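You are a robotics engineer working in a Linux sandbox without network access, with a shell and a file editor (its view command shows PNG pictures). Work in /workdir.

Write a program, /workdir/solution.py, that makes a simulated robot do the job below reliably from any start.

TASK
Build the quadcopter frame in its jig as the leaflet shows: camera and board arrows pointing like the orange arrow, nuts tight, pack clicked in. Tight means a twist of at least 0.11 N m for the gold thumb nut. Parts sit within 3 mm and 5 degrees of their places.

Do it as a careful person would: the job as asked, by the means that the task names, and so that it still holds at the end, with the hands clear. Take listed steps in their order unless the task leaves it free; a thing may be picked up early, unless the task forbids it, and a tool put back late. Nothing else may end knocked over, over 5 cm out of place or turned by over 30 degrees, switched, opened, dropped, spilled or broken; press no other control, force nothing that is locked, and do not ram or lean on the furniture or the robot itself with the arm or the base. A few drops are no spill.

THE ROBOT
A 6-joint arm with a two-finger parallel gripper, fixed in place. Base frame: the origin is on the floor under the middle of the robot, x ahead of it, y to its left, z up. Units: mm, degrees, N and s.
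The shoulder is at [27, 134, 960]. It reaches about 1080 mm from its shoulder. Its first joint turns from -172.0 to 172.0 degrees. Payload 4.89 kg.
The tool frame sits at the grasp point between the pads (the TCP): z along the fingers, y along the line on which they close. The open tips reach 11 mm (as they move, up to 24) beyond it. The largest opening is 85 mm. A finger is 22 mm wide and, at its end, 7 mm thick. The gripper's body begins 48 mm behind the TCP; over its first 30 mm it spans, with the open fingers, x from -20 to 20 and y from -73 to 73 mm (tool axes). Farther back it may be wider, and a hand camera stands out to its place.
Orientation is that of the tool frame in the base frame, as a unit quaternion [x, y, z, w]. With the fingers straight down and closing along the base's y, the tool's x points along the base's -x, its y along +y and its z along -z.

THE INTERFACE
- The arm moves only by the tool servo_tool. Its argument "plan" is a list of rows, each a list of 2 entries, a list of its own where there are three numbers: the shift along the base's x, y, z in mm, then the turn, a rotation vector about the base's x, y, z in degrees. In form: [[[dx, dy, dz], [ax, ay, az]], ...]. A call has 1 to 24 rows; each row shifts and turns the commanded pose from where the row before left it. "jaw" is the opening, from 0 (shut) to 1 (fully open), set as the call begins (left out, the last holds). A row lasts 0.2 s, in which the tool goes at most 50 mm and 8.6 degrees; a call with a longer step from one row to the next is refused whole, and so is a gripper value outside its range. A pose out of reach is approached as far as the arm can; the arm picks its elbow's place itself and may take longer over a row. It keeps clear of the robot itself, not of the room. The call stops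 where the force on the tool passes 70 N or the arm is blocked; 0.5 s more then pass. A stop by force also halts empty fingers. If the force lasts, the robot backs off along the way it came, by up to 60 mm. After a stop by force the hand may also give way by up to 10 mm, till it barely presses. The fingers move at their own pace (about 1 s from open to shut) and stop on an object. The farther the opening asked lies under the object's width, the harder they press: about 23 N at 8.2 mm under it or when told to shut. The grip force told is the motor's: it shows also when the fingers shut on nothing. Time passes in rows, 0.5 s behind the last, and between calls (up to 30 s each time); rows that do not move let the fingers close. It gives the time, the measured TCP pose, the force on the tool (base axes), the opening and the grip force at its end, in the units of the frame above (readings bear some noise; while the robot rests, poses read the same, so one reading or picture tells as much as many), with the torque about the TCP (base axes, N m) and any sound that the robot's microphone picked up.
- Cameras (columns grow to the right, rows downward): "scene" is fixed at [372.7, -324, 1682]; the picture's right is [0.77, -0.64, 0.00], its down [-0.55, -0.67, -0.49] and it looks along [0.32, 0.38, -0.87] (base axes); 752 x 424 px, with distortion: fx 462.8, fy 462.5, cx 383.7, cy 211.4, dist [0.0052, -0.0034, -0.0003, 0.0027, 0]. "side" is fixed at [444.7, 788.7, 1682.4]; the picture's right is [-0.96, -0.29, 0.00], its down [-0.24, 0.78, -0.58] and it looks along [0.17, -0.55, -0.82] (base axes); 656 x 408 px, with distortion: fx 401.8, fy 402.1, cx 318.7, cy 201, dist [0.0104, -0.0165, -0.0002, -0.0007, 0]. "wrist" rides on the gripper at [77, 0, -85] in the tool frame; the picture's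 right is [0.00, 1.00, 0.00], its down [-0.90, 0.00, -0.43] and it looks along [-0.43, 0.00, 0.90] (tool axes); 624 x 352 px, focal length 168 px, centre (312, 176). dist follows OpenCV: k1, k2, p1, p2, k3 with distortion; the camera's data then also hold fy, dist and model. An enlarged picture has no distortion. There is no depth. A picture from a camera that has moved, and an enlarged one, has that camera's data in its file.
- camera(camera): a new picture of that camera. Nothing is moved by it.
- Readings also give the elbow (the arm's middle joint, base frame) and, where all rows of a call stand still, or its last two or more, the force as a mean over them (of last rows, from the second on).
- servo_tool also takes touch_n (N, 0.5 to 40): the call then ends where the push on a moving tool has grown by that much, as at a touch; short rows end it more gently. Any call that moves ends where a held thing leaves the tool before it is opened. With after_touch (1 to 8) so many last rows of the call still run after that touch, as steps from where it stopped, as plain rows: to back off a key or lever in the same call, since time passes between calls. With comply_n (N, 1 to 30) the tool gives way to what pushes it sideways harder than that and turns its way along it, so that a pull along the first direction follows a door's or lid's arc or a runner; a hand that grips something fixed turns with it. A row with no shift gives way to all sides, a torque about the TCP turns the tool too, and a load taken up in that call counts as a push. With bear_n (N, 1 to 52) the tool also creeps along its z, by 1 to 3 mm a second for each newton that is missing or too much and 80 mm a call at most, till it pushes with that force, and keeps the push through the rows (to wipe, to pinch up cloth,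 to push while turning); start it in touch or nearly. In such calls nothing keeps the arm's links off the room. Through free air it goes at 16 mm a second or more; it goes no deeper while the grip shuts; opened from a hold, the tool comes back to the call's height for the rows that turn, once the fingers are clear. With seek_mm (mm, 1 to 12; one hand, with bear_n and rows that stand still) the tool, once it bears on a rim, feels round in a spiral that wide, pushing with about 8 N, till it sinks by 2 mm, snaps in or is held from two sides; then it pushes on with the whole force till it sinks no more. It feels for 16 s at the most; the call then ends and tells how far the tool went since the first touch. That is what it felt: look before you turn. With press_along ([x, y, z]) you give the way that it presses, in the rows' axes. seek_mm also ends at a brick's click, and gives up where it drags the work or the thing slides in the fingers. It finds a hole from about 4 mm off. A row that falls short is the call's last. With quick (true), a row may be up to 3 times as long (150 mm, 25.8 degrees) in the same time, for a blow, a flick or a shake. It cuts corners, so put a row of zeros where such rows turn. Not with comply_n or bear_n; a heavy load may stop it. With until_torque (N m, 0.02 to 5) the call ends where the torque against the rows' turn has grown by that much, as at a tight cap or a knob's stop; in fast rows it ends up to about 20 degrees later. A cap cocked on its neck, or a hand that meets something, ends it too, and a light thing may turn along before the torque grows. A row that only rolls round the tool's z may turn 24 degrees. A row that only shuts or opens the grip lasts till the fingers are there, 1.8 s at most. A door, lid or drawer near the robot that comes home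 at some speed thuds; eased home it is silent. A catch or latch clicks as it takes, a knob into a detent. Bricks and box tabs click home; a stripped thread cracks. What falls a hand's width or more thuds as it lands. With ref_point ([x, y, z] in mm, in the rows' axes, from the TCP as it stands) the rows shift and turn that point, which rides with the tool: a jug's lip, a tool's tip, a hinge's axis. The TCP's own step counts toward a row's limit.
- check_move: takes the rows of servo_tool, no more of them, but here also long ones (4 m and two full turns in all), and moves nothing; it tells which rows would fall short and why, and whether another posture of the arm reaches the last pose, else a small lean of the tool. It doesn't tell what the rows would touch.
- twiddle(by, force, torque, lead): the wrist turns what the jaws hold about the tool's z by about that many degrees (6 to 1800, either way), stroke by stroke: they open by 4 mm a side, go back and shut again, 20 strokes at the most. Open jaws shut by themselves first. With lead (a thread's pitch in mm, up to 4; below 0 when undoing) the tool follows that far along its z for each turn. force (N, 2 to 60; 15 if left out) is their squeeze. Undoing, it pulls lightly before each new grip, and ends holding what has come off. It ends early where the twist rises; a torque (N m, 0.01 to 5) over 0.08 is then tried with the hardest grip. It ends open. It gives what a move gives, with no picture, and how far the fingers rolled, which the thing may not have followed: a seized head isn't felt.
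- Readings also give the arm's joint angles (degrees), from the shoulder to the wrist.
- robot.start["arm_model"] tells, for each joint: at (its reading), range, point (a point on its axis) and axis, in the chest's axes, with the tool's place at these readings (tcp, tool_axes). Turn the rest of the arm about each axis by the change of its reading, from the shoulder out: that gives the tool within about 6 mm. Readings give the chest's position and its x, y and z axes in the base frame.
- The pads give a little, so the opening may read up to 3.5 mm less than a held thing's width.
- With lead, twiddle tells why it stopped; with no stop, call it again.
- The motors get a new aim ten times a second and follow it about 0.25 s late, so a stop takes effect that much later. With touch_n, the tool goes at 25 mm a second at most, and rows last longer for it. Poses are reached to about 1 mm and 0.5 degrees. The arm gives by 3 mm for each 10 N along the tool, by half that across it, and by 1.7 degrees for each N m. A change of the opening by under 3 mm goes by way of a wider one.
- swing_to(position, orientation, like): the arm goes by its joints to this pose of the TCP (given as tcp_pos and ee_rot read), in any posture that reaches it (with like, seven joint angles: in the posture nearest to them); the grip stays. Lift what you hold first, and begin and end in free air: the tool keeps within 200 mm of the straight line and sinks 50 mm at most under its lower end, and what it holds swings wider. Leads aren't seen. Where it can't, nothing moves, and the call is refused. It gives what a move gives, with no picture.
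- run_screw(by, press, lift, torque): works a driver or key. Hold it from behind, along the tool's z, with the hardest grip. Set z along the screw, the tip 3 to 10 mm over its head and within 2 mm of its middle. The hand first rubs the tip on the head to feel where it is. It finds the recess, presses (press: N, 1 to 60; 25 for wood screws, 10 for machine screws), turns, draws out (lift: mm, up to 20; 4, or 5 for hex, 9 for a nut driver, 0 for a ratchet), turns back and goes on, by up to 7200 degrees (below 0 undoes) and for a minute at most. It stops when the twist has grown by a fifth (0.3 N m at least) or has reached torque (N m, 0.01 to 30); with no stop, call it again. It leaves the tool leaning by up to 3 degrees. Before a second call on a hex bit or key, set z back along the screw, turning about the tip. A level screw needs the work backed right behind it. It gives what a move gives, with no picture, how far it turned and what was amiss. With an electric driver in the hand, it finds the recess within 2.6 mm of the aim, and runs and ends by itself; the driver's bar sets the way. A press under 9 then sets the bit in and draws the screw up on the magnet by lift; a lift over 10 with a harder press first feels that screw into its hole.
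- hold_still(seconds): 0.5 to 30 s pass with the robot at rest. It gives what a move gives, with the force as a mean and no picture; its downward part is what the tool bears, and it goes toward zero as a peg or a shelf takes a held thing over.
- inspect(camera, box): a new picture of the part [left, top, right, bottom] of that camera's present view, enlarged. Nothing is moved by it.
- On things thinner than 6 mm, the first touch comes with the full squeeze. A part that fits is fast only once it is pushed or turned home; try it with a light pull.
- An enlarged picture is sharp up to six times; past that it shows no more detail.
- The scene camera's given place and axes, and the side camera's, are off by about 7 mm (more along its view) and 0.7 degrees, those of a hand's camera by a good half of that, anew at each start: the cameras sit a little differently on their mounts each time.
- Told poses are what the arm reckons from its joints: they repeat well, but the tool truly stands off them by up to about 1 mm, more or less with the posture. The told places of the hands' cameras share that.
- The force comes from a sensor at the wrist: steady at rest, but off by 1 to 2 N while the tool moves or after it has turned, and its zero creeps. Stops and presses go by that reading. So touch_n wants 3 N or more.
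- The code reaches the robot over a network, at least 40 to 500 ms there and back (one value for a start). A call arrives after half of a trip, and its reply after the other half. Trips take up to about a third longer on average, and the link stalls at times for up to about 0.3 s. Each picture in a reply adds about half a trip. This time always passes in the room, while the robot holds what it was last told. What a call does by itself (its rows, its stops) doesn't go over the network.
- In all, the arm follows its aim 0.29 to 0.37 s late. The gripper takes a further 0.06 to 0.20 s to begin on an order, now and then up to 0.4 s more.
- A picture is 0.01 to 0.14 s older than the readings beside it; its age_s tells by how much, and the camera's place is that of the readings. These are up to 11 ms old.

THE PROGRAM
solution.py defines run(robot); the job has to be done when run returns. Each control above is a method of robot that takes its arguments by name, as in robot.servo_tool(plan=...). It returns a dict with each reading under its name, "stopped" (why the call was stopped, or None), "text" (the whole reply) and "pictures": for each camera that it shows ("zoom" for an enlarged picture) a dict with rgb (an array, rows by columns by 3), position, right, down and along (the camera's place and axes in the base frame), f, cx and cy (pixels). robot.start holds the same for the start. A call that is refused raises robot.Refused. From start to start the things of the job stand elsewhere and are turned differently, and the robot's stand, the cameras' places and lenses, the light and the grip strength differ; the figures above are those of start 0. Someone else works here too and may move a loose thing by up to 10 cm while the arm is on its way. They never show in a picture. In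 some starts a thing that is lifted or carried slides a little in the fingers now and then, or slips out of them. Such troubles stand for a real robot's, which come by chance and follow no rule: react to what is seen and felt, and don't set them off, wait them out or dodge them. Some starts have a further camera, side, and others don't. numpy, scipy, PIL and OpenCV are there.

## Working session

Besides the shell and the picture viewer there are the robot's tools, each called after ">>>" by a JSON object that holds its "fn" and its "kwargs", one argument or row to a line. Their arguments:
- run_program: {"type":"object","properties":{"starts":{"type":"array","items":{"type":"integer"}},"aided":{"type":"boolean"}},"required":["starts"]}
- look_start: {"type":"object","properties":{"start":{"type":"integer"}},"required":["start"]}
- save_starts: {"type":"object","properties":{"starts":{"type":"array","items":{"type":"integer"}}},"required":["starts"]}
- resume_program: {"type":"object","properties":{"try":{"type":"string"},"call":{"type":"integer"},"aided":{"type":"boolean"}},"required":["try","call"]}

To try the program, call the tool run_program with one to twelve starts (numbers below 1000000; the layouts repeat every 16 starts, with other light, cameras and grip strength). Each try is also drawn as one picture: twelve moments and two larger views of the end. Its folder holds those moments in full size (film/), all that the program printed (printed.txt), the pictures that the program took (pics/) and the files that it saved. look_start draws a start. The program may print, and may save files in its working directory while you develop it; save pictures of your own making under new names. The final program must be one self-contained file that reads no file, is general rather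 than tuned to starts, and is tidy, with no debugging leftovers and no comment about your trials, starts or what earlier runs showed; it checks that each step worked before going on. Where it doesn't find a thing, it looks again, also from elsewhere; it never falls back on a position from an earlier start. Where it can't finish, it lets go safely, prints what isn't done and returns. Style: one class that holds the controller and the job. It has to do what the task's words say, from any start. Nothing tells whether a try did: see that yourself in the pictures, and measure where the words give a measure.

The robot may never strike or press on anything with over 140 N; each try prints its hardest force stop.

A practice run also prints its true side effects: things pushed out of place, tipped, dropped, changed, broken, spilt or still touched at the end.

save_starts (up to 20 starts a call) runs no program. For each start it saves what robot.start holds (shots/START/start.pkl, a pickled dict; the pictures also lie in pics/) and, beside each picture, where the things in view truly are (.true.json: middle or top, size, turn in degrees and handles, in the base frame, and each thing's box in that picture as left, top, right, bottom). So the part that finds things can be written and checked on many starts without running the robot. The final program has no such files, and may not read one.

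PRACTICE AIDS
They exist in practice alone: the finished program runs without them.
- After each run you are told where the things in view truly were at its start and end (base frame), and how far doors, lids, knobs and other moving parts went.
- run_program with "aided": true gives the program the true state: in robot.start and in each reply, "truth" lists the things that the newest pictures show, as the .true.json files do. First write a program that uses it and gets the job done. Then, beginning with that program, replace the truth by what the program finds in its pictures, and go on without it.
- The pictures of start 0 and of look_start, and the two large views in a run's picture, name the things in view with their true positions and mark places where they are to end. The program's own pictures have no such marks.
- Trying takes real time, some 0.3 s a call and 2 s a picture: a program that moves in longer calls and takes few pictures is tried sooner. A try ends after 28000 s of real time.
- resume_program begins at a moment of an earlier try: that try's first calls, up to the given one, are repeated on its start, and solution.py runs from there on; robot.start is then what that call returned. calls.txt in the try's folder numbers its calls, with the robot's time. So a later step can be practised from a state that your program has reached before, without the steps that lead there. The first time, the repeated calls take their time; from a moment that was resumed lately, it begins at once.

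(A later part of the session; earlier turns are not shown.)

View /tmp/v.png

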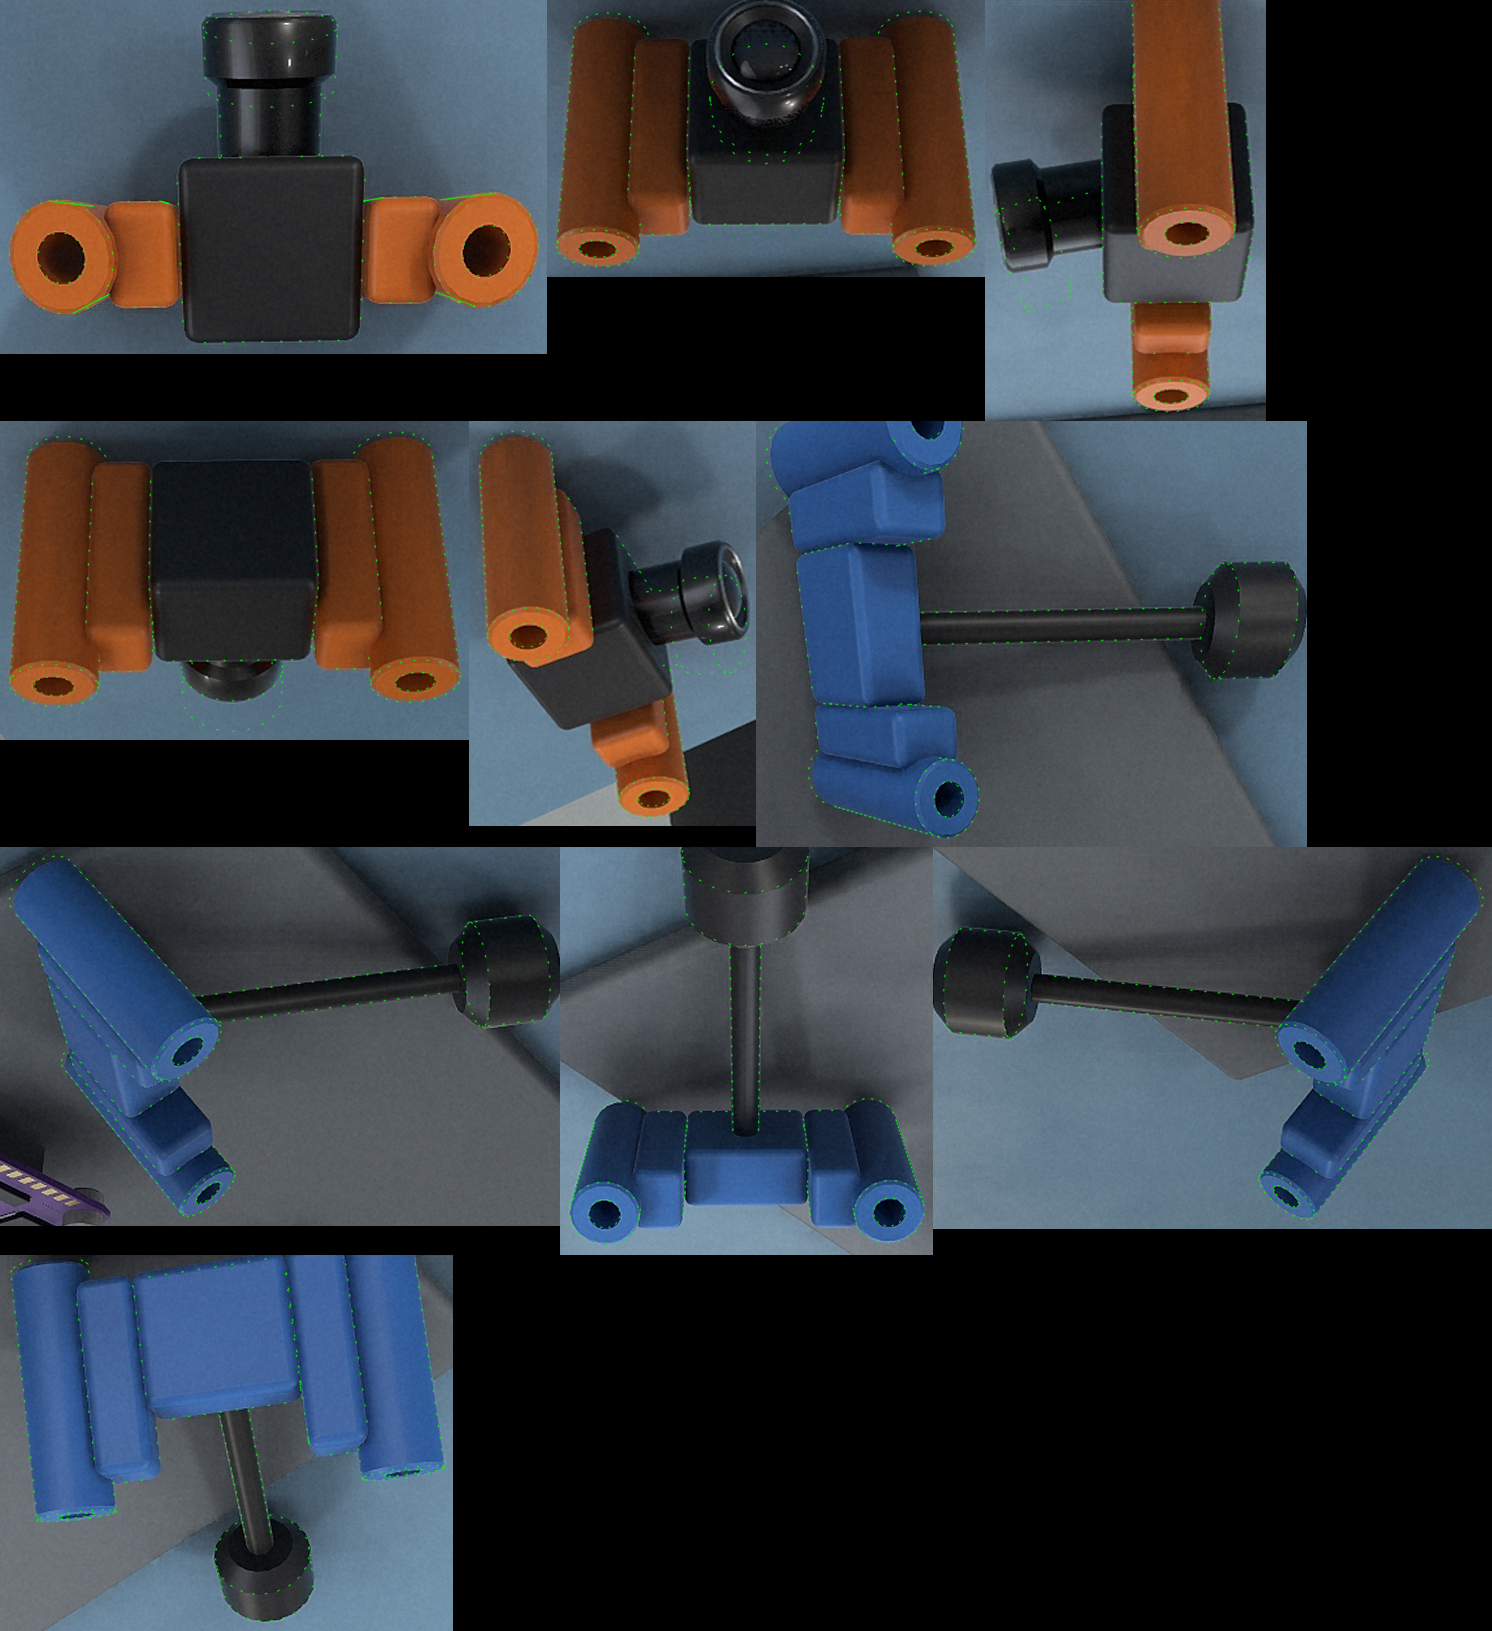

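```bash
cd /workdir; ls; ls dev; wc -l dev/*.py; cat dev/s0_head.py dev/s1_geom.py dev/s2_shape.py
```

```text
dev
pics
runs
shots
solution.py
start0
__pycache__
joint.py
lib.py
mini.py
objT.pkl
obs.pkl
obs2.pkl
par.json
rect.py
s0_head.py
s1_geom.py
s2_shape.py
s3_see.py
t1.py
t2.py
t3.py
u.py
x11.npy
xs.pkl
   58 dev/joint.py
   38 dev/lib.py
   43 dev/mini.py
   22 dev/rect.py
    9 dev/s0_head.py
   70 dev/s1_geom.py
  245 dev/s2_shape.py
  164 dev/s3_see.py
   20 dev/t1.py
   31 dev/t2.py
   18 dev/t3.py
   26 dev/u.py
  744 total
import itertools
import math
from types import SimpleNamespace

import cv2
import numpy as np
from scipy.spatial import ConvexHull
from scipy.spatial.transform import Rotation

# ---------------------------------------------------------------- geometry

X, Y, Z = np.eye(3)


def unit(v):
    v = np.asarray(v, float)
    return v / (np.linalg.norm(v, axis=-1, keepdims=True) + 1e-12)


def turn(vector):
    """Rotation matrix of a rotation vector in degrees."""
    return cv2.Rodrigues(np.radians(np.asarray(vector, float)))[0]


def turn_of(matrix):
    """Rotation vector, in degrees, of a rotation matrix or a pose."""
    return Rotation.from_matrix(matrix[:3, :3]).as_rotvec(degrees=True)


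def pose(place=(0, 0, 0), rot=(0, 0, 0)):
    """4 x 4 pose from a place and a rotation (matrix or vector in degrees)."""
    T = np.eye(4)
    T[:3, :3] = rot if np.ndim(rot) == 2 else turn(rot)
    T[:3, 3] = place
    return T


def inv(T):
    return pose(-T[:3, :3].T @ T[:3, 3], T[:3, :3].T)


def carry(T, points):
    return np.asarray(points, float) @ T[:3, :3].T + T[:3, 3]


def shifted(T, by):
    return pose(T[:3, 3] + by, T[:3, :3])


def nudged(T, step, about):
    """T shifted by step[:3] and turned by step[3:] about a point, in the outer axes."""
    R = turn(step[3:])
    return pose(about + step[:3] + R @ (T[:3, 3] - about), R @ T[:3, :3])


def angle(a, b):
    return math.degrees(math.acos(np.clip(unit(a) @ unit(b), -1, 1)))


def wrap(degrees):
    return (degrees + 180) % 360 - 180


def heading(v):
    return math.degrees(math.atan2(v[1], v[0]))


def swing(a, b):
    """The least rotation that takes direction a to direction b."""
    axis = np.cross(a, b)
    if np.linalg.norm(axis) < 1e-9:
        axis = np.cross(a, X if abs(unit(a)[0]) < .9 else Y)
    return turn(unit(axis) * angle(a, b))


def apart(A, B):
    """Distance and angle between two poses."""
    return np.linalg.norm(A[:3, 3] - B[:3, 3]), np.linalg.norm(turn_of(A @ inv(B)))

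# ---------------------------------------------------------------- shapes
# A piece is (edges, solids, skin). An edge row holds a point, its tangent, the normals of the two
# faces that meet there, its rounding radius, the length it stands for, and for the flank of a
# rod the side it is on. A solid is a convex set of planes; the skin is a cloud of surface points.

FACES = 10


def edge(a, b, n1, n2, radius=0., side=0., weight=1., step=2.):
    a, b = np.asarray(a, float), np.asarray(b, float)
    length = np.linalg.norm(b - a)
    n = max(1, int(length / step + .437))
    at = a + (np.arange(n)[:, None] + .5) / n * (b - a)
    rest = np.r_[unit(b - a), n1, n2, radius, weight * length / n, side]
    return np.c_[at, np.tile(rest, (n, 1))]


def hull(points):
    """Planes (normal, offset) of the convex hull of some points, padded to FACES rows."""
    planes = ConvexHull(points).equations
    planes = planes[np.unique(planes.round(3) + 0., axis=0, return_index=True)[1]]
    return planes[np.arange(FACES) % len(planes)]


def ring(radius, x=0., y=0., n=16):
    a = np.arange(n) * 2 * np.pi / n
    return np.c_[x + radius * np.cos(a), y + radius * np.sin(a)]


def mirrored(half):
    """Closed outline from its half with y >= 0, given from +x to -x."""
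    return list(half) + [(x, -y) for x, y in half[::-1] if y]


def quartered(quarter):
    """Closed outline from its first quadrant, given from +x to +y."""
    return mirrored(list(quarter) + [(-x, y) for x, y in quarter[::-1]])


def at_height(outline, z):
    return np.c_[np.asarray(outline, float), np.full(len(outline), float(z))]


def mark(outline, z, facing=Z, weight=1., step=2.):
    """A printed outline, or the rim of a hole, on a level face."""
    p = at_height(outline, z)
    rows = [edge(a, b, facing, facing, weight=weight, step=step) for a, b in zip(p, np.roll(p, -1, 0))]
    return np.vstack(rows), [], np.zeros((0, 3))


def slab(outline, z0, z1, cores=None, weight=1., step=2., foot=1.):
    """An upright prism; cores are convex outlines that fill it, where it isn't convex itself."""
    low, high = at_height(outline, z0), at_height(outline, z1)
    rows, skin = [], []
    for a, b, c, d in zip(low, np.roll(low, -1, 0), high, np.roll(high, -1, 0)):
        out = unit(np.cross(b - a, Z))
        rows += [edge(a, b, -Z, out, weight=weight * foot, step=step), edge(c, d, Z, out, weight=weight, step=step)]
        skin += [np.linspace(p, q, int(np.linalg.norm(b - a) / 3) + 2) for p, q in ((a, b), (c, d))]
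    corner = low[:, :2].min(0)
    grid = np.mgrid[corner[0] + 2:low[:, 0].max():5, corner[1] + 2:low[:, 1].max():5].reshape(2, -1).T
    contour = low[:, :2].astype(np.float32)
    grid = grid[[cv2.pointPolygonTest(contour, tuple(map(float, g)), False) > 0 for g in grid]]
    solids = [hull(np.r_[at_height(c, z0), at_height(c, z1)]) for c in cores or [outline]]
    return np.vstack(rows), solids, np.vstack(skin + [at_height(grid, z1)])


def block(xs, ys, zs, radius=0., weight=1., step=2., foot=1.):
    """A box with rounded edges."""
    low, high = np.sort([xs, ys, zs], axis=1).T.astype(float)
    axes, rows = np.eye(3), []
    for k, s, t in itertools.product(range(3), (-1, 1), (-1, 1)):
        i, j = (k + 1) % 3, (k + 2) % 3
        a = low + radius
        a[i] = high[i] - radius if s > 0 else a[i]
        a[j] = high[j] - radius if t > 0 else a[j]
        b = a.copy()
        b[k] = high[k] - radius
        under = (s * axes[i] + t * axes[j])[2] < 0
        rows.append(edge(a, b, s * axes[i], t * axes[j], radius, 0, weight * (foot if under else 1), step))
    lines = [np.linspace(a, b, int((b - a) / 3.5) + 2) for a, b in zip(low, high)]
    grid = np.stack(np.meshgrid(*lines), -1).reshape(-1, 3)
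    skin = grid[((grid == low) | (grid == high)).any(1)]
    return np.vstack(rows), [hull(list(itertools.product(*zip(low, high))))], skin


def rod(radius, z0, z1, x=0., y=0., ends=(1., 1.), weight=1., step=2.):
    """An upright cylinder; ends weighs its lower and upper rim."""
    rows = [edge((x, y, z0), (x, y, z1), 0 * Z, 0 * Z, radius, side, weight, step) for side in (-1, 1)]
    n = max(12, int(6.3 * radius / step))
    out = at_height(ring(1, n=n), 0)
    for z, facing, share in ((z0, -Z, ends[0]), (z1, Z, ends[1])):
        rest = np.tile([0, weight * share * 6.3 * radius / n, 0], (n, 1))
        rows.append(np.c_[radius * out + (x, y, z), np.cross(Z, out), np.tile(facing, (n, 1)), out, rest])
    core = ring(radius, x, y, 8)
    skin = [at_height(ring(radius, x, y, max(4, int(2 * radius))), z) for z in np.linspace(z0, z1, int((z1 - z0) / 3) + 2)]
    skin += [at_height(ring(r, x, y, 8), z1) for r in np.arange(radius - 4, 0, -4)]
    return np.vstack(rows), [hull(np.r_[at_height(core, z0), at_height(core, z1)])], np.vstack(skin)


def moved_solids(T, solids):
    normals = solids[..., :3] @ T[:3, :3].T
    return np.concatenate([normals, solids[..., 3:] - (normals @ T[:3, 3])[..., None]], -1)


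def moved(T, piece):
    rows, solids, skin = piece
    rows = np.c_[carry(T, rows[:, :3]), (rows[:, 3:12].reshape(-1, 3) @ T[:3, :3].T).reshape(-1, 9), rows[:, 12:]]
    return rows, [moved_solids(T, s) for s in solids], carry(T, skin)


def shape(pieces):
    rows = np.vstack([p[0] for p in pieces])
    skin = np.vstack([p[2] for p in pieces])
    middle = (skin.min(0) + skin.max(0)) / 2
    return SimpleNamespace(edges=rows[rows[:, 13] > 0], solids=np.array([s for p in pieces for s in p[1]]), skin=skin,
                           middle=middle, reach=np.linalg.norm(skin - middle, axis=1).max())


def corners(x, y):
    return [(x, y), (-x, y), (-x, -y), (x, -y)]


def oblong(x0, x1, y0, y1):
    return [(x1, y1), (x0, y1), (x0, y0), (x1, y0)]


def arrow(tail, neck, tip, shaft, head, y=0.):
    return [(a, y + b) for a, b in mirrored([(tip, 0), (neck, head), (neck, shaft), (tail, shaft)])]


def frame_plate(window):
    outline = quartered([(82, 24), (78, 28), (58, 28), (50, 24), (40, 24), (32, 28)])
    pieces = [slab(outline, 0, 3, [corners(82, 24), corners(32, 28), oblong(58, 78, -28, 28), oblong(-78, -58, -28, 28)], step=3)]
    opening = np.array(quartered([(8, 5), (P('wx', 6.8), P('wy', 7.8)), (4, 9)]))
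    return pieces + [mark(opening + (x, 0), 3, weight=1.5) for x in (-window, window)]


def bottom_plate():
    pieces = frame_plate(P('bwin', 46))
    pieces += [rod(P('postr', 2), 3, P('posth', 44.5), x, y, (0, 0), .7) for x, y in corners(P('postx', 70), P('posty', 21))]
    pieces += [rod(P('studr', 1.5), 3, P('studh', 35), x, y, (0, 0), .5) for x, y in corners(15.25, 15.25)]
    pieces += [rod(1.5, 3, 7, x, y, (0, 0), .3) for x, y in corners(24.04, 24.04)]
    return shape(pieces)


def clip_plate():
    pieces = frame_plate(P('cwin', 56))
    pieces += [mark(ring(P('chole', 2.4), x, y, 12), 3, weight=2.5) for x, y in corners(P('cpx', 70), P('cpy', 21))]
    pieces += [mark(corners(P('padx', 31), P('pady', 15)), P('padz', 3.3), weight=.7, step=3)]
    for s, t in corners(1, 1):
        pieces.append(block((s * P('clx0', 22), s * P('clx1', 34)), (t * P('cly0', 17.7), t * P('cly1', 20.3)), (3, P('clz', 12)), .8, .4, 3))
    for s in (-1, 1):
        pieces.append(block((s * P('cex0', 37), s * P('cex1', 40)), (-P('cey', 12), P('cey', 12)), (3, P('cez', 14)), .8, .4, 3))
    return shape(pieces)


def motor_arm():
    """Its origin is where the frame's middle comes to lie, its x runs out to the motor."""
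    pad = [(110 + P('apad', 16) * math.cos(a), P('apad', 16) * math.sin(a)) for a in np.radians([0, 22.5, 45, 67.5, 90, 112.5])]
    outline = mirrored(pad + [(P('ax4', 98), P('ay4', 10.5)), (P('ax3', 82), P('ay3', 6)), (P('ax2', 45), P('ay2', 8)), (P('ax1', 17), P('ay1', 7)), (P('ax0', 10), 0)])
    h = P('ah', 5)
    cores = [mirrored([(82, 6), (45, 8), (17, 7), (10, 0)]), mirrored([(98, 10.5), (82, 6)]), ring(16, 110, 0, 8)]
    return shape([slab(outline, 0, h, cores),
                  mark(ring(P('ahole', 1.8), 21.57, 0, 12), h, weight=3), mark(ring(P('ahole', 1.8), P('ahx', 34), 0, 12), h, weight=3),
                  block((P('atx0', 68), P('atx1', 80)), (-P('aty', 3.6), P('aty', 3.6)), (h, P('atz', 7)), 0, .6, foot=0),
                  rod(P('amr', 14.5), h, P('amh', 22), P('amx', 110), 0, (.3, 1.5)),
                  rod(P('ahubr', 5), P('amh', 22), P('ahubz', 26), P('amx', 110), 0, (0, .5), .5),
                  rod(P('ashr', 2.5), 26, P('ashz', 39), P('amx', 110), 0, (0, 1), .7)])


def clamp_plate():
    outline = quartered([(P('rx', 32), 19), (P('rcx', 29.66), P('rcy', 24.66)), (24, P('ry', 27))])
    pieces = [slab(outline, 0, 3, [quartered([(32, 19), (24, 27)])])]
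    for z, facing in ((0, -Z), (3, Z)):
        pieces += [mark(ring(P('rhole', 1.9), x, y, 12), z, facing, 2.5) for x, y in corners(15.25, 15.25)]
        pieces.append(mark(ring(P('rmid', 8), n=24), z, facing))
    return shape(pieces)


def board(chips):
    top = P('bz1', 4.8)
    outline = quartered([(P('bw', 20), 16), (18.83, 18.83), (16, P('bw', 20))])
    pieces = [slab(outline, P('bz0', 3.2), top, [quartered([(20, 16), (16, 20)])]),
              mark(arrow(P('ba0', -3), P('ba1', 5.6), P('ba2', 15.6), P('ba3', 2.6), P('ba4', 6.8)), top, weight=2.5, step=1.5)]
    for x, y in corners(15.25, 15.25):
        pieces += [rod(P('bgr', 3.8), 0, P('bgz', 7.6), x, y, (.3, .6), .8), mark(ring(P('bhole', 1.8), x, y, 12), P('bhz', 8), weight=1.5)]
    return shape(pieces + [block(xs, ys, (top, top + P('bchip', 1.6)), 0, .5, foot=.5) for xs, ys in chips])


def mount_frame():
    pieces = []
    for s in (-1, 1):
        y = s * P('my', 21)
        pieces += [rod(P('mr', 4.5), 0, 33, 0, y, (1, 2), step=1.5), mark(ring(P('mhole', 2.3), 0, y, 12), 33, weight=3),
                   mark(ring(P('mhole', 2.3), 0, y, 12), 0, -Z, 3),
                   block((-P('mwx', 4), P('mwx', 4)), (s * P('mwy0', 9.5), s * P('mwy1', 17)), (P('mwz0', 4), P('mwz1', 29)), P('mwr', 1.2), .6)]
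    return pieces


def camera_mount():
    lens = pose((0, 0, P('lz', 16.5)), (0, P('lang', 75), 0))
    return shape(mount_frame() + [block((P('cbx0', -9), P('cbx1', 9)), (-P('cby', 9.5), P('cby', 9.5)), (P('cbz0', 7), P('cbz1', 26)), P('cbr', 1.2)),
                                  moved(lens, rod(P('lr0', 5.5), 9, 16.5, ends=(0, 0))),
                                  moved(lens, rod(P('lr1', 7), P('ll0', 16.5), P('ll1', 22), ends=(.5, .5)))])


def aerial_mount():
    whip = pose((0, 0, P('wz', 16)), (0, P('wang', -62), 0))
    return shape(mount_frame() + [block((-P('abx', 4), P('abx', 4)), (-P('aby', 9.5), P('aby', 9.5)), (P('abz0', 5), P('abz1', 22)), 1.2, .7),
                                  moved(whip, rod(P('wr', 1.8), 5, 50, ends=(0, 0))),
                                  moved(whip, rod(P('wkr', 7), P('wk0', 55), P('wk1', 64), ends=(.5, .5)))])


def thumb_nut():
    return shape([rod(P('nr', 7.9), P('nz0', .5), P('nz1', 10.5), step=1.2),
                  mark(ring(P('nhole', 2.1), n=12), 11, weight=2), mark(ring(P('nhole', 2.1), n=12), 0, -Z, 2)])


def pack():
    label = oblong(-P('plx', 30), P('plx', 30), P('plz0', 4), P('plz1', 26))
    return shape([block((-P('px', 36), P('px', 36)), (-P('py', 17), P('py', 17)), (0, P('pz', 30)), P('pr', 2.5))]
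                 + [moved(pose(rot=(90, 0, 0)), mark(label, s * 17.1, s * Z, .7)) for s in (-1, 1)])


def jig():
    """Its origin lies on the middle of its plate, its x runs along the orange arrow."""
    pieces = [block((-P('jx', 107), P('jx', 107)), (-P('jy', 99), P('jy', 99)), (-6, 0), P('jr', .5), .4, 5, 0),
              mark(arrow(P('ja0', -26), P('ja1', 0), P('ja2', 26), P('ja3', 7), P('ja4', 18), P('jay', -74)), P('jaz', .2), weight=1.5, step=3)]
    pieces += [mark(ring(P('jsr', 4), x, y, 12), P('jsz', .4), weight=1.5) for x, y in corners(P('jsx', 100), P('jsy', 92))]
    pieces += [rod(P('jpr', 12), 0, P('jpz', 13), x, y, (.3, 1.5), step=3) for x, y in corners(P('jp', 77.78), P('jp', 77.78))]
    r = P('jbr', 1)
    for s in (-1, 1):
        pieces += [block((s * P('jbx0', 50), s * P('jbx1', 82)), (-P('jby', 18), P('jby', 18)), (0, P('jbz', 10)), r, .7, 3, .3),
                   block((s * P('jex0', 83), s * P('jex1', 91)), (-P('jey', 18), P('jey', 18)), (0, P('jez', 16)), r, .7, 3, .3)]
        pieces += [block((s * P('jgx0', 62), s * P('jgx1', 78)), (t * P('jgy0', 29), t * P('jgy1', 35)), (0, P('jgz', 14)), r, .7, 3, .3) for t in (-1, 1)]
    return shape(pieces)


BUILD = {
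    "jig": jig, "bottom": bottom_plate, "arm": motor_arm, "clamp": clamp_plate,
    "blue": lambda: board([((-15.5, -8.5), (-6, 6))]),
    "green": lambda: board([((-16, -6), (-5, 5)), ((-2, 2), (10, 14))]),
    "purple": lambda: board([((-15.5, -6.5), (-8, 8)), ((-2.5, 6.5), (-14, -10))]),
    "camera": camera_mount, "aerial": aerial_mount, "clip": clip_plate, "nut": thumb_nut, "pack": pack}
```

```bash
cd /workdir; cat dev/s3_see.py; cat dev/lib.py dev/u.py dev/mini.py; cat dev/par.json
```

```text
# ---------------------------------------------------------------- fitting shapes to pictures

def make_view(rgb, camera, f, cx, cy, blockers=None):
    """A picture with the pose of its camera and the solids that stand before it."""
    return SimpleNamespace(rgb=rgb, camera=camera, f=f, c=np.array([cx, cy], float), slopes={},
                           size=np.array(rgb.shape[1::-1]), blockers=blockers)


def project(view, points):
    p = (points - view.camera[:3, 3]) @ view.camera[:3, :3]
    return view.c + view.f * p[..., :2] / np.maximum(p[..., 2:], 1.)


def rays(view, pixels):
    p = (np.asarray(pixels, float) - view.c) / view.f
    return unit(np.concatenate([p, np.ones(p.shape[:-1] + (1,))], -1) @ view.camera[:3, :3].T)


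def on_level(view, pixels, z):
    """Where the rays through some pixels meet the height z."""
    d = rays(view, pixels)
    return view.camera[:3, 3] + d * (z - view.camera[2, 3]) / np.minimum(d[..., 2:], -1e-3)


def slopes(view, level):
    """Colour gradients of a picture, on a scale that evens out light and dark; level 2 halves it, and so on."""
    if level not in view.slopes:
        image = np.log(view.rgb.astype(np.float32) + 30)
        if level > 1:
            image = cv2.resize(image, None, fx=1 / level, fy=1 / level, interpolation=cv2.INTER_AREA)
        image = cv2.GaussianBlur(image, (0, 0), .8 if level == 1 else .6)
        view.slopes[level] = [cv2.Sobel(image, cv2.CV_32F, k, 1 - k, scale=1 / 8) for k in (1, 0)]
    return view.slopes[level]


def hidden(points, eye, solids, skin=.25):
    """Which points have one of the solids, less its outermost skin, between them and the eye."""
    result = np.zeros(len(points), bool)
    if solids is None or not len(solids) or not len(points):
        return result
    planes = solids.reshape(-1, 4).astype(np.float32)
    at_eye = (planes[:, :3] @ eye + planes[:, 3] + skin).astype(np.float32)[:, None]
    at_point = planes[:, :3] @ points.T.astype(np.float32) + planes[:, 3:] + np.float32(skin)
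    cross = at_point / (at_point - at_eye + np.float32(1e-9))
    size = (len(solids), FACES, len(points))
    enter = np.where(at_point > 0, np.where(at_eye > 0, np.float32(2), cross), np.float32(0)).reshape(size).max(1)
    leave = np.where((at_point <= 0) & (at_eye > 0), cross, np.float32(1)).reshape(size).min(1)
    return (enter < leave).any(0)


def contour(rows, eye):
    """The point of each edge that shows as a line from the eye, and how much that line counts."""
    at, tangent, n1, n2, radius, weight, side = (rows[:, :3], rows[:, 3:6], rows[:, 6:9], rows[:, 9:12],
                                                 rows[:, 12], rows[:, 13], rows[:, 14])
    sight = unit(eye - at)
    front1, front2 = (n1 * sight).sum(1) > .02, (n2 * sight).sum(1) > .02
    across = np.cross(tangent, sight)
    foreshortened = np.linalg.norm(across, axis=1)
    across = unit(across)
    outward = np.where(side != 0, side, np.sign((across * (n1 + n2)).sum(1)))
    crease = front1 & front2
    offset = np.where(crease[:, None], unit(n1 + n2), across * outward[:, None])
    weight = weight * foreshortened * (front1 | front2 | (side != 0)) * np.where(crease & (radius > .3), .3, 1)
    return at + radius[:, None] * offset, weight


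def outline_in(view, form, T, others=None, every=1):
    """The edge points of a shape at pose T that a view can show: rows, points, pixels, normals, weights."""
    rows = np.arange(0, len(form.edges), every)
    eye = view.camera[:3, 3]
    own_eye = carry(inv(T), eye)
    own, weight = contour(form.edges[rows], own_eye)
    points = carry(T, own)
    pixels = project(view, points)
    keep = (weight > 0) & (pixels > 3).all(1) & (pixels < view.size - 3).all(1)
    keep[keep] = ~hidden(own[keep], own_eye, form.solids)
    for solids in (view.blockers, others):
        keep[keep] = ~hidden(points[keep], eye, solids, -.3 if solids is view.blockers else .4)
    rows, points, pixels = rows[keep], points[keep], pixels[keep]
    along = unit(project(view, points + .1 * form.edges[rows, 3:6] @ T[:3, :3].T) - pixels)
    return rows, points, pixels, np.c_[-along[:, 1], along[:, 0]], weight[keep] * every


def edge_evidence(view, pixels, normals, level, reach):
    """Up to four image edges that cross each normal: their offsets in pixels and their strengths, 0 to 1."""
    steps = np.arange(-reach - 1, reach + 2, dtype=np.float32)
    where = (pixels[:, None] / level - .5 + steps[:, None] * normals[:, None]).astype(np.float32)
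    gx, gy = (cv2.remap(g, where, None, cv2.INTER_LINEAR) for g in slopes(view, level))
    nx, ny = (normals[:, k, None, None].astype(np.float32) for k in (0, 1))
    across, along = ((gx * nx + gy * ny) ** 2).sum(2), ((gy * nx - gx * ny) ** 2).sum(2)
    size = np.sqrt(across)
    before, here, after = size[:, :-2], size[:, 1:-1], size[:, 2:]
    strength = (across / (across + 4 * along + .028 ** 2))[:, 1:-1] * ((here >= before) & (here > after))
    offset = steps[1:-1] + np.clip(.5 * (after - before) / (2 * here - before - after + 1e-9), -.5, .5)
    best = np.argsort(-strength * (1 + .1 * np.minimum(here, 1)), axis=1)[:, :4]
    return np.take_along_axis(offset, best, 1) * level, np.take_along_axis(strength, best, 1)


def pull(view, points, normals):
    """How far each point's image goes along its normal, in pixels, per mm that the point moves."""
    R = view.camera[:3, :3]
    p = (points - view.camera[:3, 3]) @ R
    return np.c_[normals, -(normals * p[:, :2]).sum(1) / p[:, 2]] @ R.T * (view.f / p[:, 2:])


def measure(view, form, T, span, others=None, every=1):
    """Edge candidates within span mm of a shape's outline, in mm, and how a move of the shape shifts that outline."""
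    centre = carry(T, form.middle)
    depth = (centre - view.camera[:3, 3]) @ view.camera[:3, 2]
    if depth < 20:
        return None
    rows, points, pixels, normals, weight = outline_in(view, form, T, others, every)
    if len(rows) < 6:
        return None
    scale = view.f / depth
    level = 1 if span * scale < 11 else 2 if span * scale < 24 else 4
    offset, strength = edge_evidence(view, pixels, normals, level, max(3, int(span * scale / level)))
    g = pull(view, points, normals) / scale
    return SimpleNamespace(offset=offset / scale, strength=strength, weight=weight, grain=np.full(len(rows), level / scale),
                           J=np.c_[g, np.radians(np.cross(points - centre, g))], rows=rows, points=points)


def joined(items):
    return SimpleNamespace(**{k: np.concatenate([getattr(m, k) for m in items]) for k in vars(items[0])})


def matches(m, shift, blur):
    """For each outline point, once shifted: the offset of its likeliest image edge and that edge's merit."""
    merit = m.strength * np.exp(-.5 * (m.offset - shift[:, None]) ** 2 / (blur ** 2 + (.8 * m.grain[:, None]) ** 2))
    pick = np.arange(len(shift)), merit.argmax(1)
    return m.offset[pick], merit[pick]


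def settle(m, J, blurs, stiffness, rest):
    """Robust least squares for the step that lays the outline on image edges, with a spring towards rest."""
    step = np.zeros(J.shape[1])
    for blur in blurs:
        offset, merit = matches(m, J @ step, blur)
        w = m.weight * merit / (blur ** 2 + (.8 * m.grain) ** 2) / 20
        H = J.T @ (J * w[:, None]) + stiffness
        step = np.linalg.solve(H, J.T @ (w * offset) + stiffness @ rest)
    return step, H


def fit(form, T, views, span=4., slack=(10, 10, 10, 15, 15, 15), others=None, finest=.6, axes=np.eye(3)):
    """Refine the pose of a shape. slack tells how well it is known along and about the axes (mm, degrees)."""
    first, both = T, np.kron(np.eye(2), axes)
    stiffness = both @ np.diag(1 / np.square(slack, dtype=float)) @ both.T
    while True:
        last = span <= finest
        found = [measure(v, form, T, max(span, .6), others, 2 if span > 2 else 1) for v in views]
        found = [m for m in found if m]
        if not found:
            return SimpleNamespace(T=T, score=0., seen=0., doubt=99.)
        m, centre = joined(found), carry(T, form.middle)
        rest = np.r_[carry(first, form.middle) - centre, turn_of(first @ inv(T))]
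        step, H = settle(m, m.J, span * np.array([.5, .5, .4, .33, .27, .22]) * (.5 if last else 1), stiffness, rest)
        T = nudged(T, step, centre)
        if last:
            merit = matches(m, m.J @ step, .15)[1]
            return SimpleNamespace(T=T, score=float(merit @ m.weight / m.weight.sum()), seen=float(m.weight.sum()),
                                   doubt=float(np.sqrt(np.trace(np.linalg.inv(H)[:3, :3]))))
        span *= .6

import sys,os,json,glob,time,pickle
sys.path.insert(0,'/workdir/dev')
import u as U
PAR=json.load(open('/workdir/dev/par.json')) if os.path.exists('/workdir/dev/par.json') else {}
USED={}
def P(name,default):
    USED[name]=PAR.get(name,default); return USED[name]
for _f in sorted(glob.glob('/workdir/dev/s[0-3]_*.py')): exec(compile(open(_f).read(),_f,'exec'))
def told(p):
    C=np.array([p['right'],p['down'],p['along']]).T; u_,_,vt=np.linalg.svd(C); return pose(p['position'],u_@vt)
def vw(p,x=np.zeros(6)):
    v=make_view(p['rgb'],told(p)@pose(x[:3],x[3:]),p['f'],p['cx'],p['cy']); v.told=told(p); return v
def draw(view,items,scale=1,others=None):
    im=cv2.resize(view.rgb,None,fx=scale,fy=scale,interpolation=cv2.INTER_CUBIC)
    for form,T in items:
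        r,pts,px,n,w=outline_in(view,form,T,others)
        for p,nn in zip(px*scale-.5,n):
            t=np.array([nn[1],-nn[0]])*.8
            cv2.line(im,tuple(((p-t)*16).astype(int)),tuple(((p+t)*16).astype(int)),(0,255,0),1,cv2.LINE_AA,4)
    return im
def crop(view,form,T,scale=2,pad=8):
    im=draw(view,[(form,T)],scale); px=project(view,carry(T,form.skin))*scale
    lo=np.maximum(px.min(0)-pad*scale,0).astype(int);hi=(px.max(0)+pad*scale).astype(int)
    return im[lo[1]:hi[1],lo[0]:hi[0]]
def tile(ims,path,W=1500):
    rows=[];cur=[];w=0
    for i in ims:
        if i.size==0: continue
        if cur and w+i.shape[1]>W: rows.append(cur);cur=[];w=0
        cur.append(i);w+=i.shape[1]
    rows.append(cur);W=max(sum(i.shape[1] for i in r) for r in rows)
    g=np.zeros((sum(max(i.shape[0] for i in r) for r in rows),W,3),np.uint8);y=0
    for r in rows:
        x=0
        for i in r: g[y:y+i.shape[0],x:x+i.shape[1]]=i;x+=i.shape[1]
        y+=max(i.shape[0] for i in r)
    cv2.imwrite(path,g[:,:,::-1])
np.set_printoptions(suppress=True,linewidth=200,precision=2)
import json,glob,numpy as np,cv2
def load(path):
    path=path.replace('.png','').replace('.json','')
    d=json.load(open(path+'.json'))
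    for k in ('position','right','down','along'): d[k]=np.array(d[k])
    d['rgb']=cv2.imread(path+'.png')[:,:,::-1].copy()
    return d
def proj(p,X):
    X=np.asarray(X,float)-p['position']
    z=X@p['along']
    return np.stack([p['cx']+p['f']*(X@p['right'])/z,p['cy']+p.get('fy',p['f'])*(X@p['down'])/z],-1)
def loadrun(run):
    run=glob.glob(f'/workdir/runs/{run}*')[0]
    L=json.load(open(run+'/log.json')); out=[]
    for e,f in zip(L,sorted(glob.glob(run+'/pics/*zoom.png'))):
        p=load(f); p.update(e); out.append(p)
    return out
def sheet(ims,path,cols=2,scale=1,labels=None):
    ims=[cv2.resize(np.ascontiguousarray(i),None,fx=scale,fy=scale,interpolation=cv2.INTER_CUBIC if scale>1 else cv2.INTER_AREA) for i in ims]
    h=max(i.shape[0] for i in ims);w=max(i.shape[1] for i in ims)
    rows=-(-len(ims)//cols); g=np.zeros((rows*h,cols*w,3),np.uint8)
    for k,i in enumerate(ims):
        if i.ndim==2: i=np.dstack([i]*3)
        if labels is not None: i=i.copy(); cv2.putText(i,str(labels[k]),(4,16),0,.5,(255,0,255),1)
        g[k//cols*h:k//cols*h+i.shape[0],k%cols*w:k%cols*w+i.shape[1]]=i
    cv2.imwrite(path,g[:,:,::-1])
import numpy as np, json, os, time
from scipy.spatial.transform import Rotation as Ro
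DOWN=np.diag([-1.,1,-1])
def Rz(a): return Ro.from_euler('z',a,degrees=True).as_matrix()
def Ry(a): return Ro.from_euler('y',a,degrees=True).as_matrix()
def Rx(a): return Ro.from_euler('x',a,degrees=True).as_matrix()
class Mini:
    def __init__(s,robot):
        s.r=robot; s.st=robot.start; s.log=[]; s.n=0
    def call(s,name,**k):
        r=getattr(s.r,name)(**k); s.n+=1
        if 'tcp_pos' in r: s.st=r
        return r
    def go(s,p,R,jaw=None):
        p0=np.array(s.st['tcp_pos']);R0=Ro.from_quat(s.st['ee_rot']).as_matrix()
        y0=np.degrees(np.arctan2(-R0[0,1],R0[1,1])); y1=np.degrees(np.arctan2(-R[0,1],R[1,1]))
        T0=Ro.from_matrix(Rz(-y0)@R0); T1=Ro.from_matrix(Rz(-y1)@R)
        w=(T1*T0.inv()).as_rotvec()
        d=np.array(p)-p0
        n=int(max(np.linalg.norm(d)/45,(abs(y1-y0)+np.degrees(np.linalg.norm(w)))/8,1)+1)
        Rs=[Ro.from_matrix(Rz(y0+(y1-y0)*t))*Ro.from_rotvec(w*t)*T0 for t in np.linspace(0,1,n+1)]
        rows=[[list(d/n),list((Rs[i+1]*Rs[i].inv()).as_rotvec(degrees=True))] for i in range(n)]+[[[0,0,0],[0,0,0]]]*2
        for i in range(0,len(rows),24):
            s.call('servo_tool',plan=rows[i:i+24],**({} if jaw is None else {'jaw':jaw}))
            if s.st['stopped']: print('STOP',s.st['text'])
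    def zoom(s,X,half,tag):
        R=Ro.from_quat(s.st['ee_rot']).as_matrix()
        c=np.array(s.st['tcp_pos'])+R@[77,0,-85]
        v=R.T@(np.array(X)-c)
        z=v@[-.431,0,.902]; u=312+168.2*v[1]/z; w=176+168.2*(v@[-.902,0,-.431])/z
        h=max(168.2*half/z,29.3); 
        h=min(h,175);w=np.clip(w,h,352-h);u=np.clip(u,h*624/352,624-h*624/352)
        box=[u-h*624/352,w-h,u+h*624/352,w+h]
        r=s.call('inspect',camera='wrist',box=[float(max(0,round(b,2))) for b in box])
        s.log.append(dict(n=s.n,tag=tag,tcp=s.st['tcp_pos'],q=s.st['ee_rot'],j=s.st['joint angles'],w=s.st['gripper_width']))
        json.dump(s.log,open('log.json','w'))
        return r
    def view(s,X,yaw,obl,h,half,tag,tilt=0):
        # camera h above X, obliqueness obl (deg)
        R=Rz(yaw)@Ry(-tilt)@DOWN
        cam=np.array(X)+Rz(yaw)@[-h*np.tan(np.radians(obl)),0,h]
        s.go(cam-R@[77,0,-85],R)
        return s.zoom(X,half,tag)
{"wz": 10.561285401436733, "wang": -59.86612772773546, "wkr": 7.804671236376641, "wk1": 63.506613675296855, "lang": 70.01091908738296, "mwz1": 29.058726309479443, "bz1": 4.159425302357852, "bw": 19.98981247811221, "bz0": 4.030708272066417, "ba0": -2.822687099563241, "ba1": 5.881482018063443, "ba2": 16.18563374973054, "ba3": 2.6306310559142583, "ba4": 7.109219161432263, "bgr": 3.7980395404542815, "bgz": 6.985746588778612, "bhole": 1.772520017658869, "bhz": 7.552097603643826, "bchip": 1.2815810585267349, "apad": 15.968180338752715, "ax4": 98.08495976443629, "ay4": 10.321722477171067, "ax3": 81.59962505290767, "ay3": 5.934953954842788, "ax2": 44.03343208089549, "ay2": 7.922528897035855, "ax1": 16.598988171913128, "ay1": 6.9598798960097, "ax0": 9.608579335020055, "ah": 4.858762009554151, "ahole": 1.8159057611818372, "ahx": 33.94004904214796, "atx0": 67.76698004702388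, "atx1": 79.40265402154772, "aty": 3.465755271078157, "atz": 6.691004805605459, "amr": 14.315157691060476, "amh": 22.483610016345573, "amx": 110.13334604947053, "ahubr": 5.501497590262781, "ahubz": 24.480225328842273, "ashr": 2.4437084861525955, "ashz": 39, "jx": 107.77715413065432, "jy": 99.8508202516762, "jr": 1.8105996264464341, "ja0": -27.17642585071319, "ja1": -0.018312310176334192, "ja2": 26.89137215142412, "ja3": 6.739055939897013, "ja4": 18.86802490215286, "jay": -74.15123904630833, "jaz": -0.19709584725516321, "jsx": 100.13244188489618, "jsy": 92.15783783040538, "jsr": 4.054166136150878, "jsz": 0.22630489296534362, "jp": 77.90047239294849, "jpr": 11.930577357539189, "jpz": 12.393958272220914, "jbr": 1.2695965726794984, "jbx0": 49.995625382021515, "jbx1": 81.78348266255085, "jby": 18.10474856741965, "jbz": 9.676317752267835, "jex0": 82.94585622691211, "jex1": 89.94211675250747, "jey": 17.95947710382699, "jez": 14.946386040150376, "jgx0": 62.13707733552192, "jgx1": 77.89821048343558, "jgy0": 28.711236929268733, "jgy1": 34.968641597917795, "jgz": 14.771730253218898, "lz": 16.648070308151503, "my": 21.023370436790305, "mr": 5.126963046824697, "mhole": 2.3690158709332745, "mwx": 5.002168652527583, "mwy0": 9.819100310357898, "mwy1": 17.28902148517273, "mwz0": 3.607973406442753, "mwr": 1.6642722010817284, "cbx0": -8.981197409250854, "cbx1": 8.946530709972219, "cby": 9.750947582376147, "cbz0": 7.03728409527652, "cbz1": 25.305562478623557, "cbr": 1.2487165442705235, "lr0": 5.207355433034587, "lr1": 6.572983751655694, "ll0": 16.196540369003074, "ll1": 21.523784076756044, "rx": 32.05074362043035, "rcx": 29.6620086754318, "rcy": 24.630639462817836, "ry": 27.02295536619174, "rhole": 1.8810321175989508, "rmid": 7.988214476234886, "nr": 7.987471150538825, "nz0": 0.5, "nz1": 10.5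, "nhole": 2.1651107987631137, "cwin": 56.2005912922096, "wx": 6.8, "wy": 7.8, "cpx": 70.1789793770531, "cpy": 21.064978901449297, "chole": 2.556969423850077, "padx": 31.15162795395055, "pady": 15.141488418510656, "padz": 3.1015576124180892, "clx0": 22.117430946618004, "clx1": 34.02378349268628, "cly0": 17.518047123026474, "cly1": 20.339632345419457, "clz": 11.052968323495687, "cex0": 36.48358170127442, "cex1": 39.49360347433813, "cey": 11.937441820359991, "cez": 13.978834667873972, "bwin": 46.08881270310836, "postx": 70.16739780126028, "posty": 21.065660251198803, "postr": 1.8550440890509399, "posth": 44.5, "studr": 1.3041997451887772, "studh": 35, "abx": 5.015341502714171, "aby": 9.718523331496662, "abz0": 4.21559553697174, "abz1": 21.392063591583618, "wr": 2.0638093357318144, "wk0": 54.739188526543394}
```

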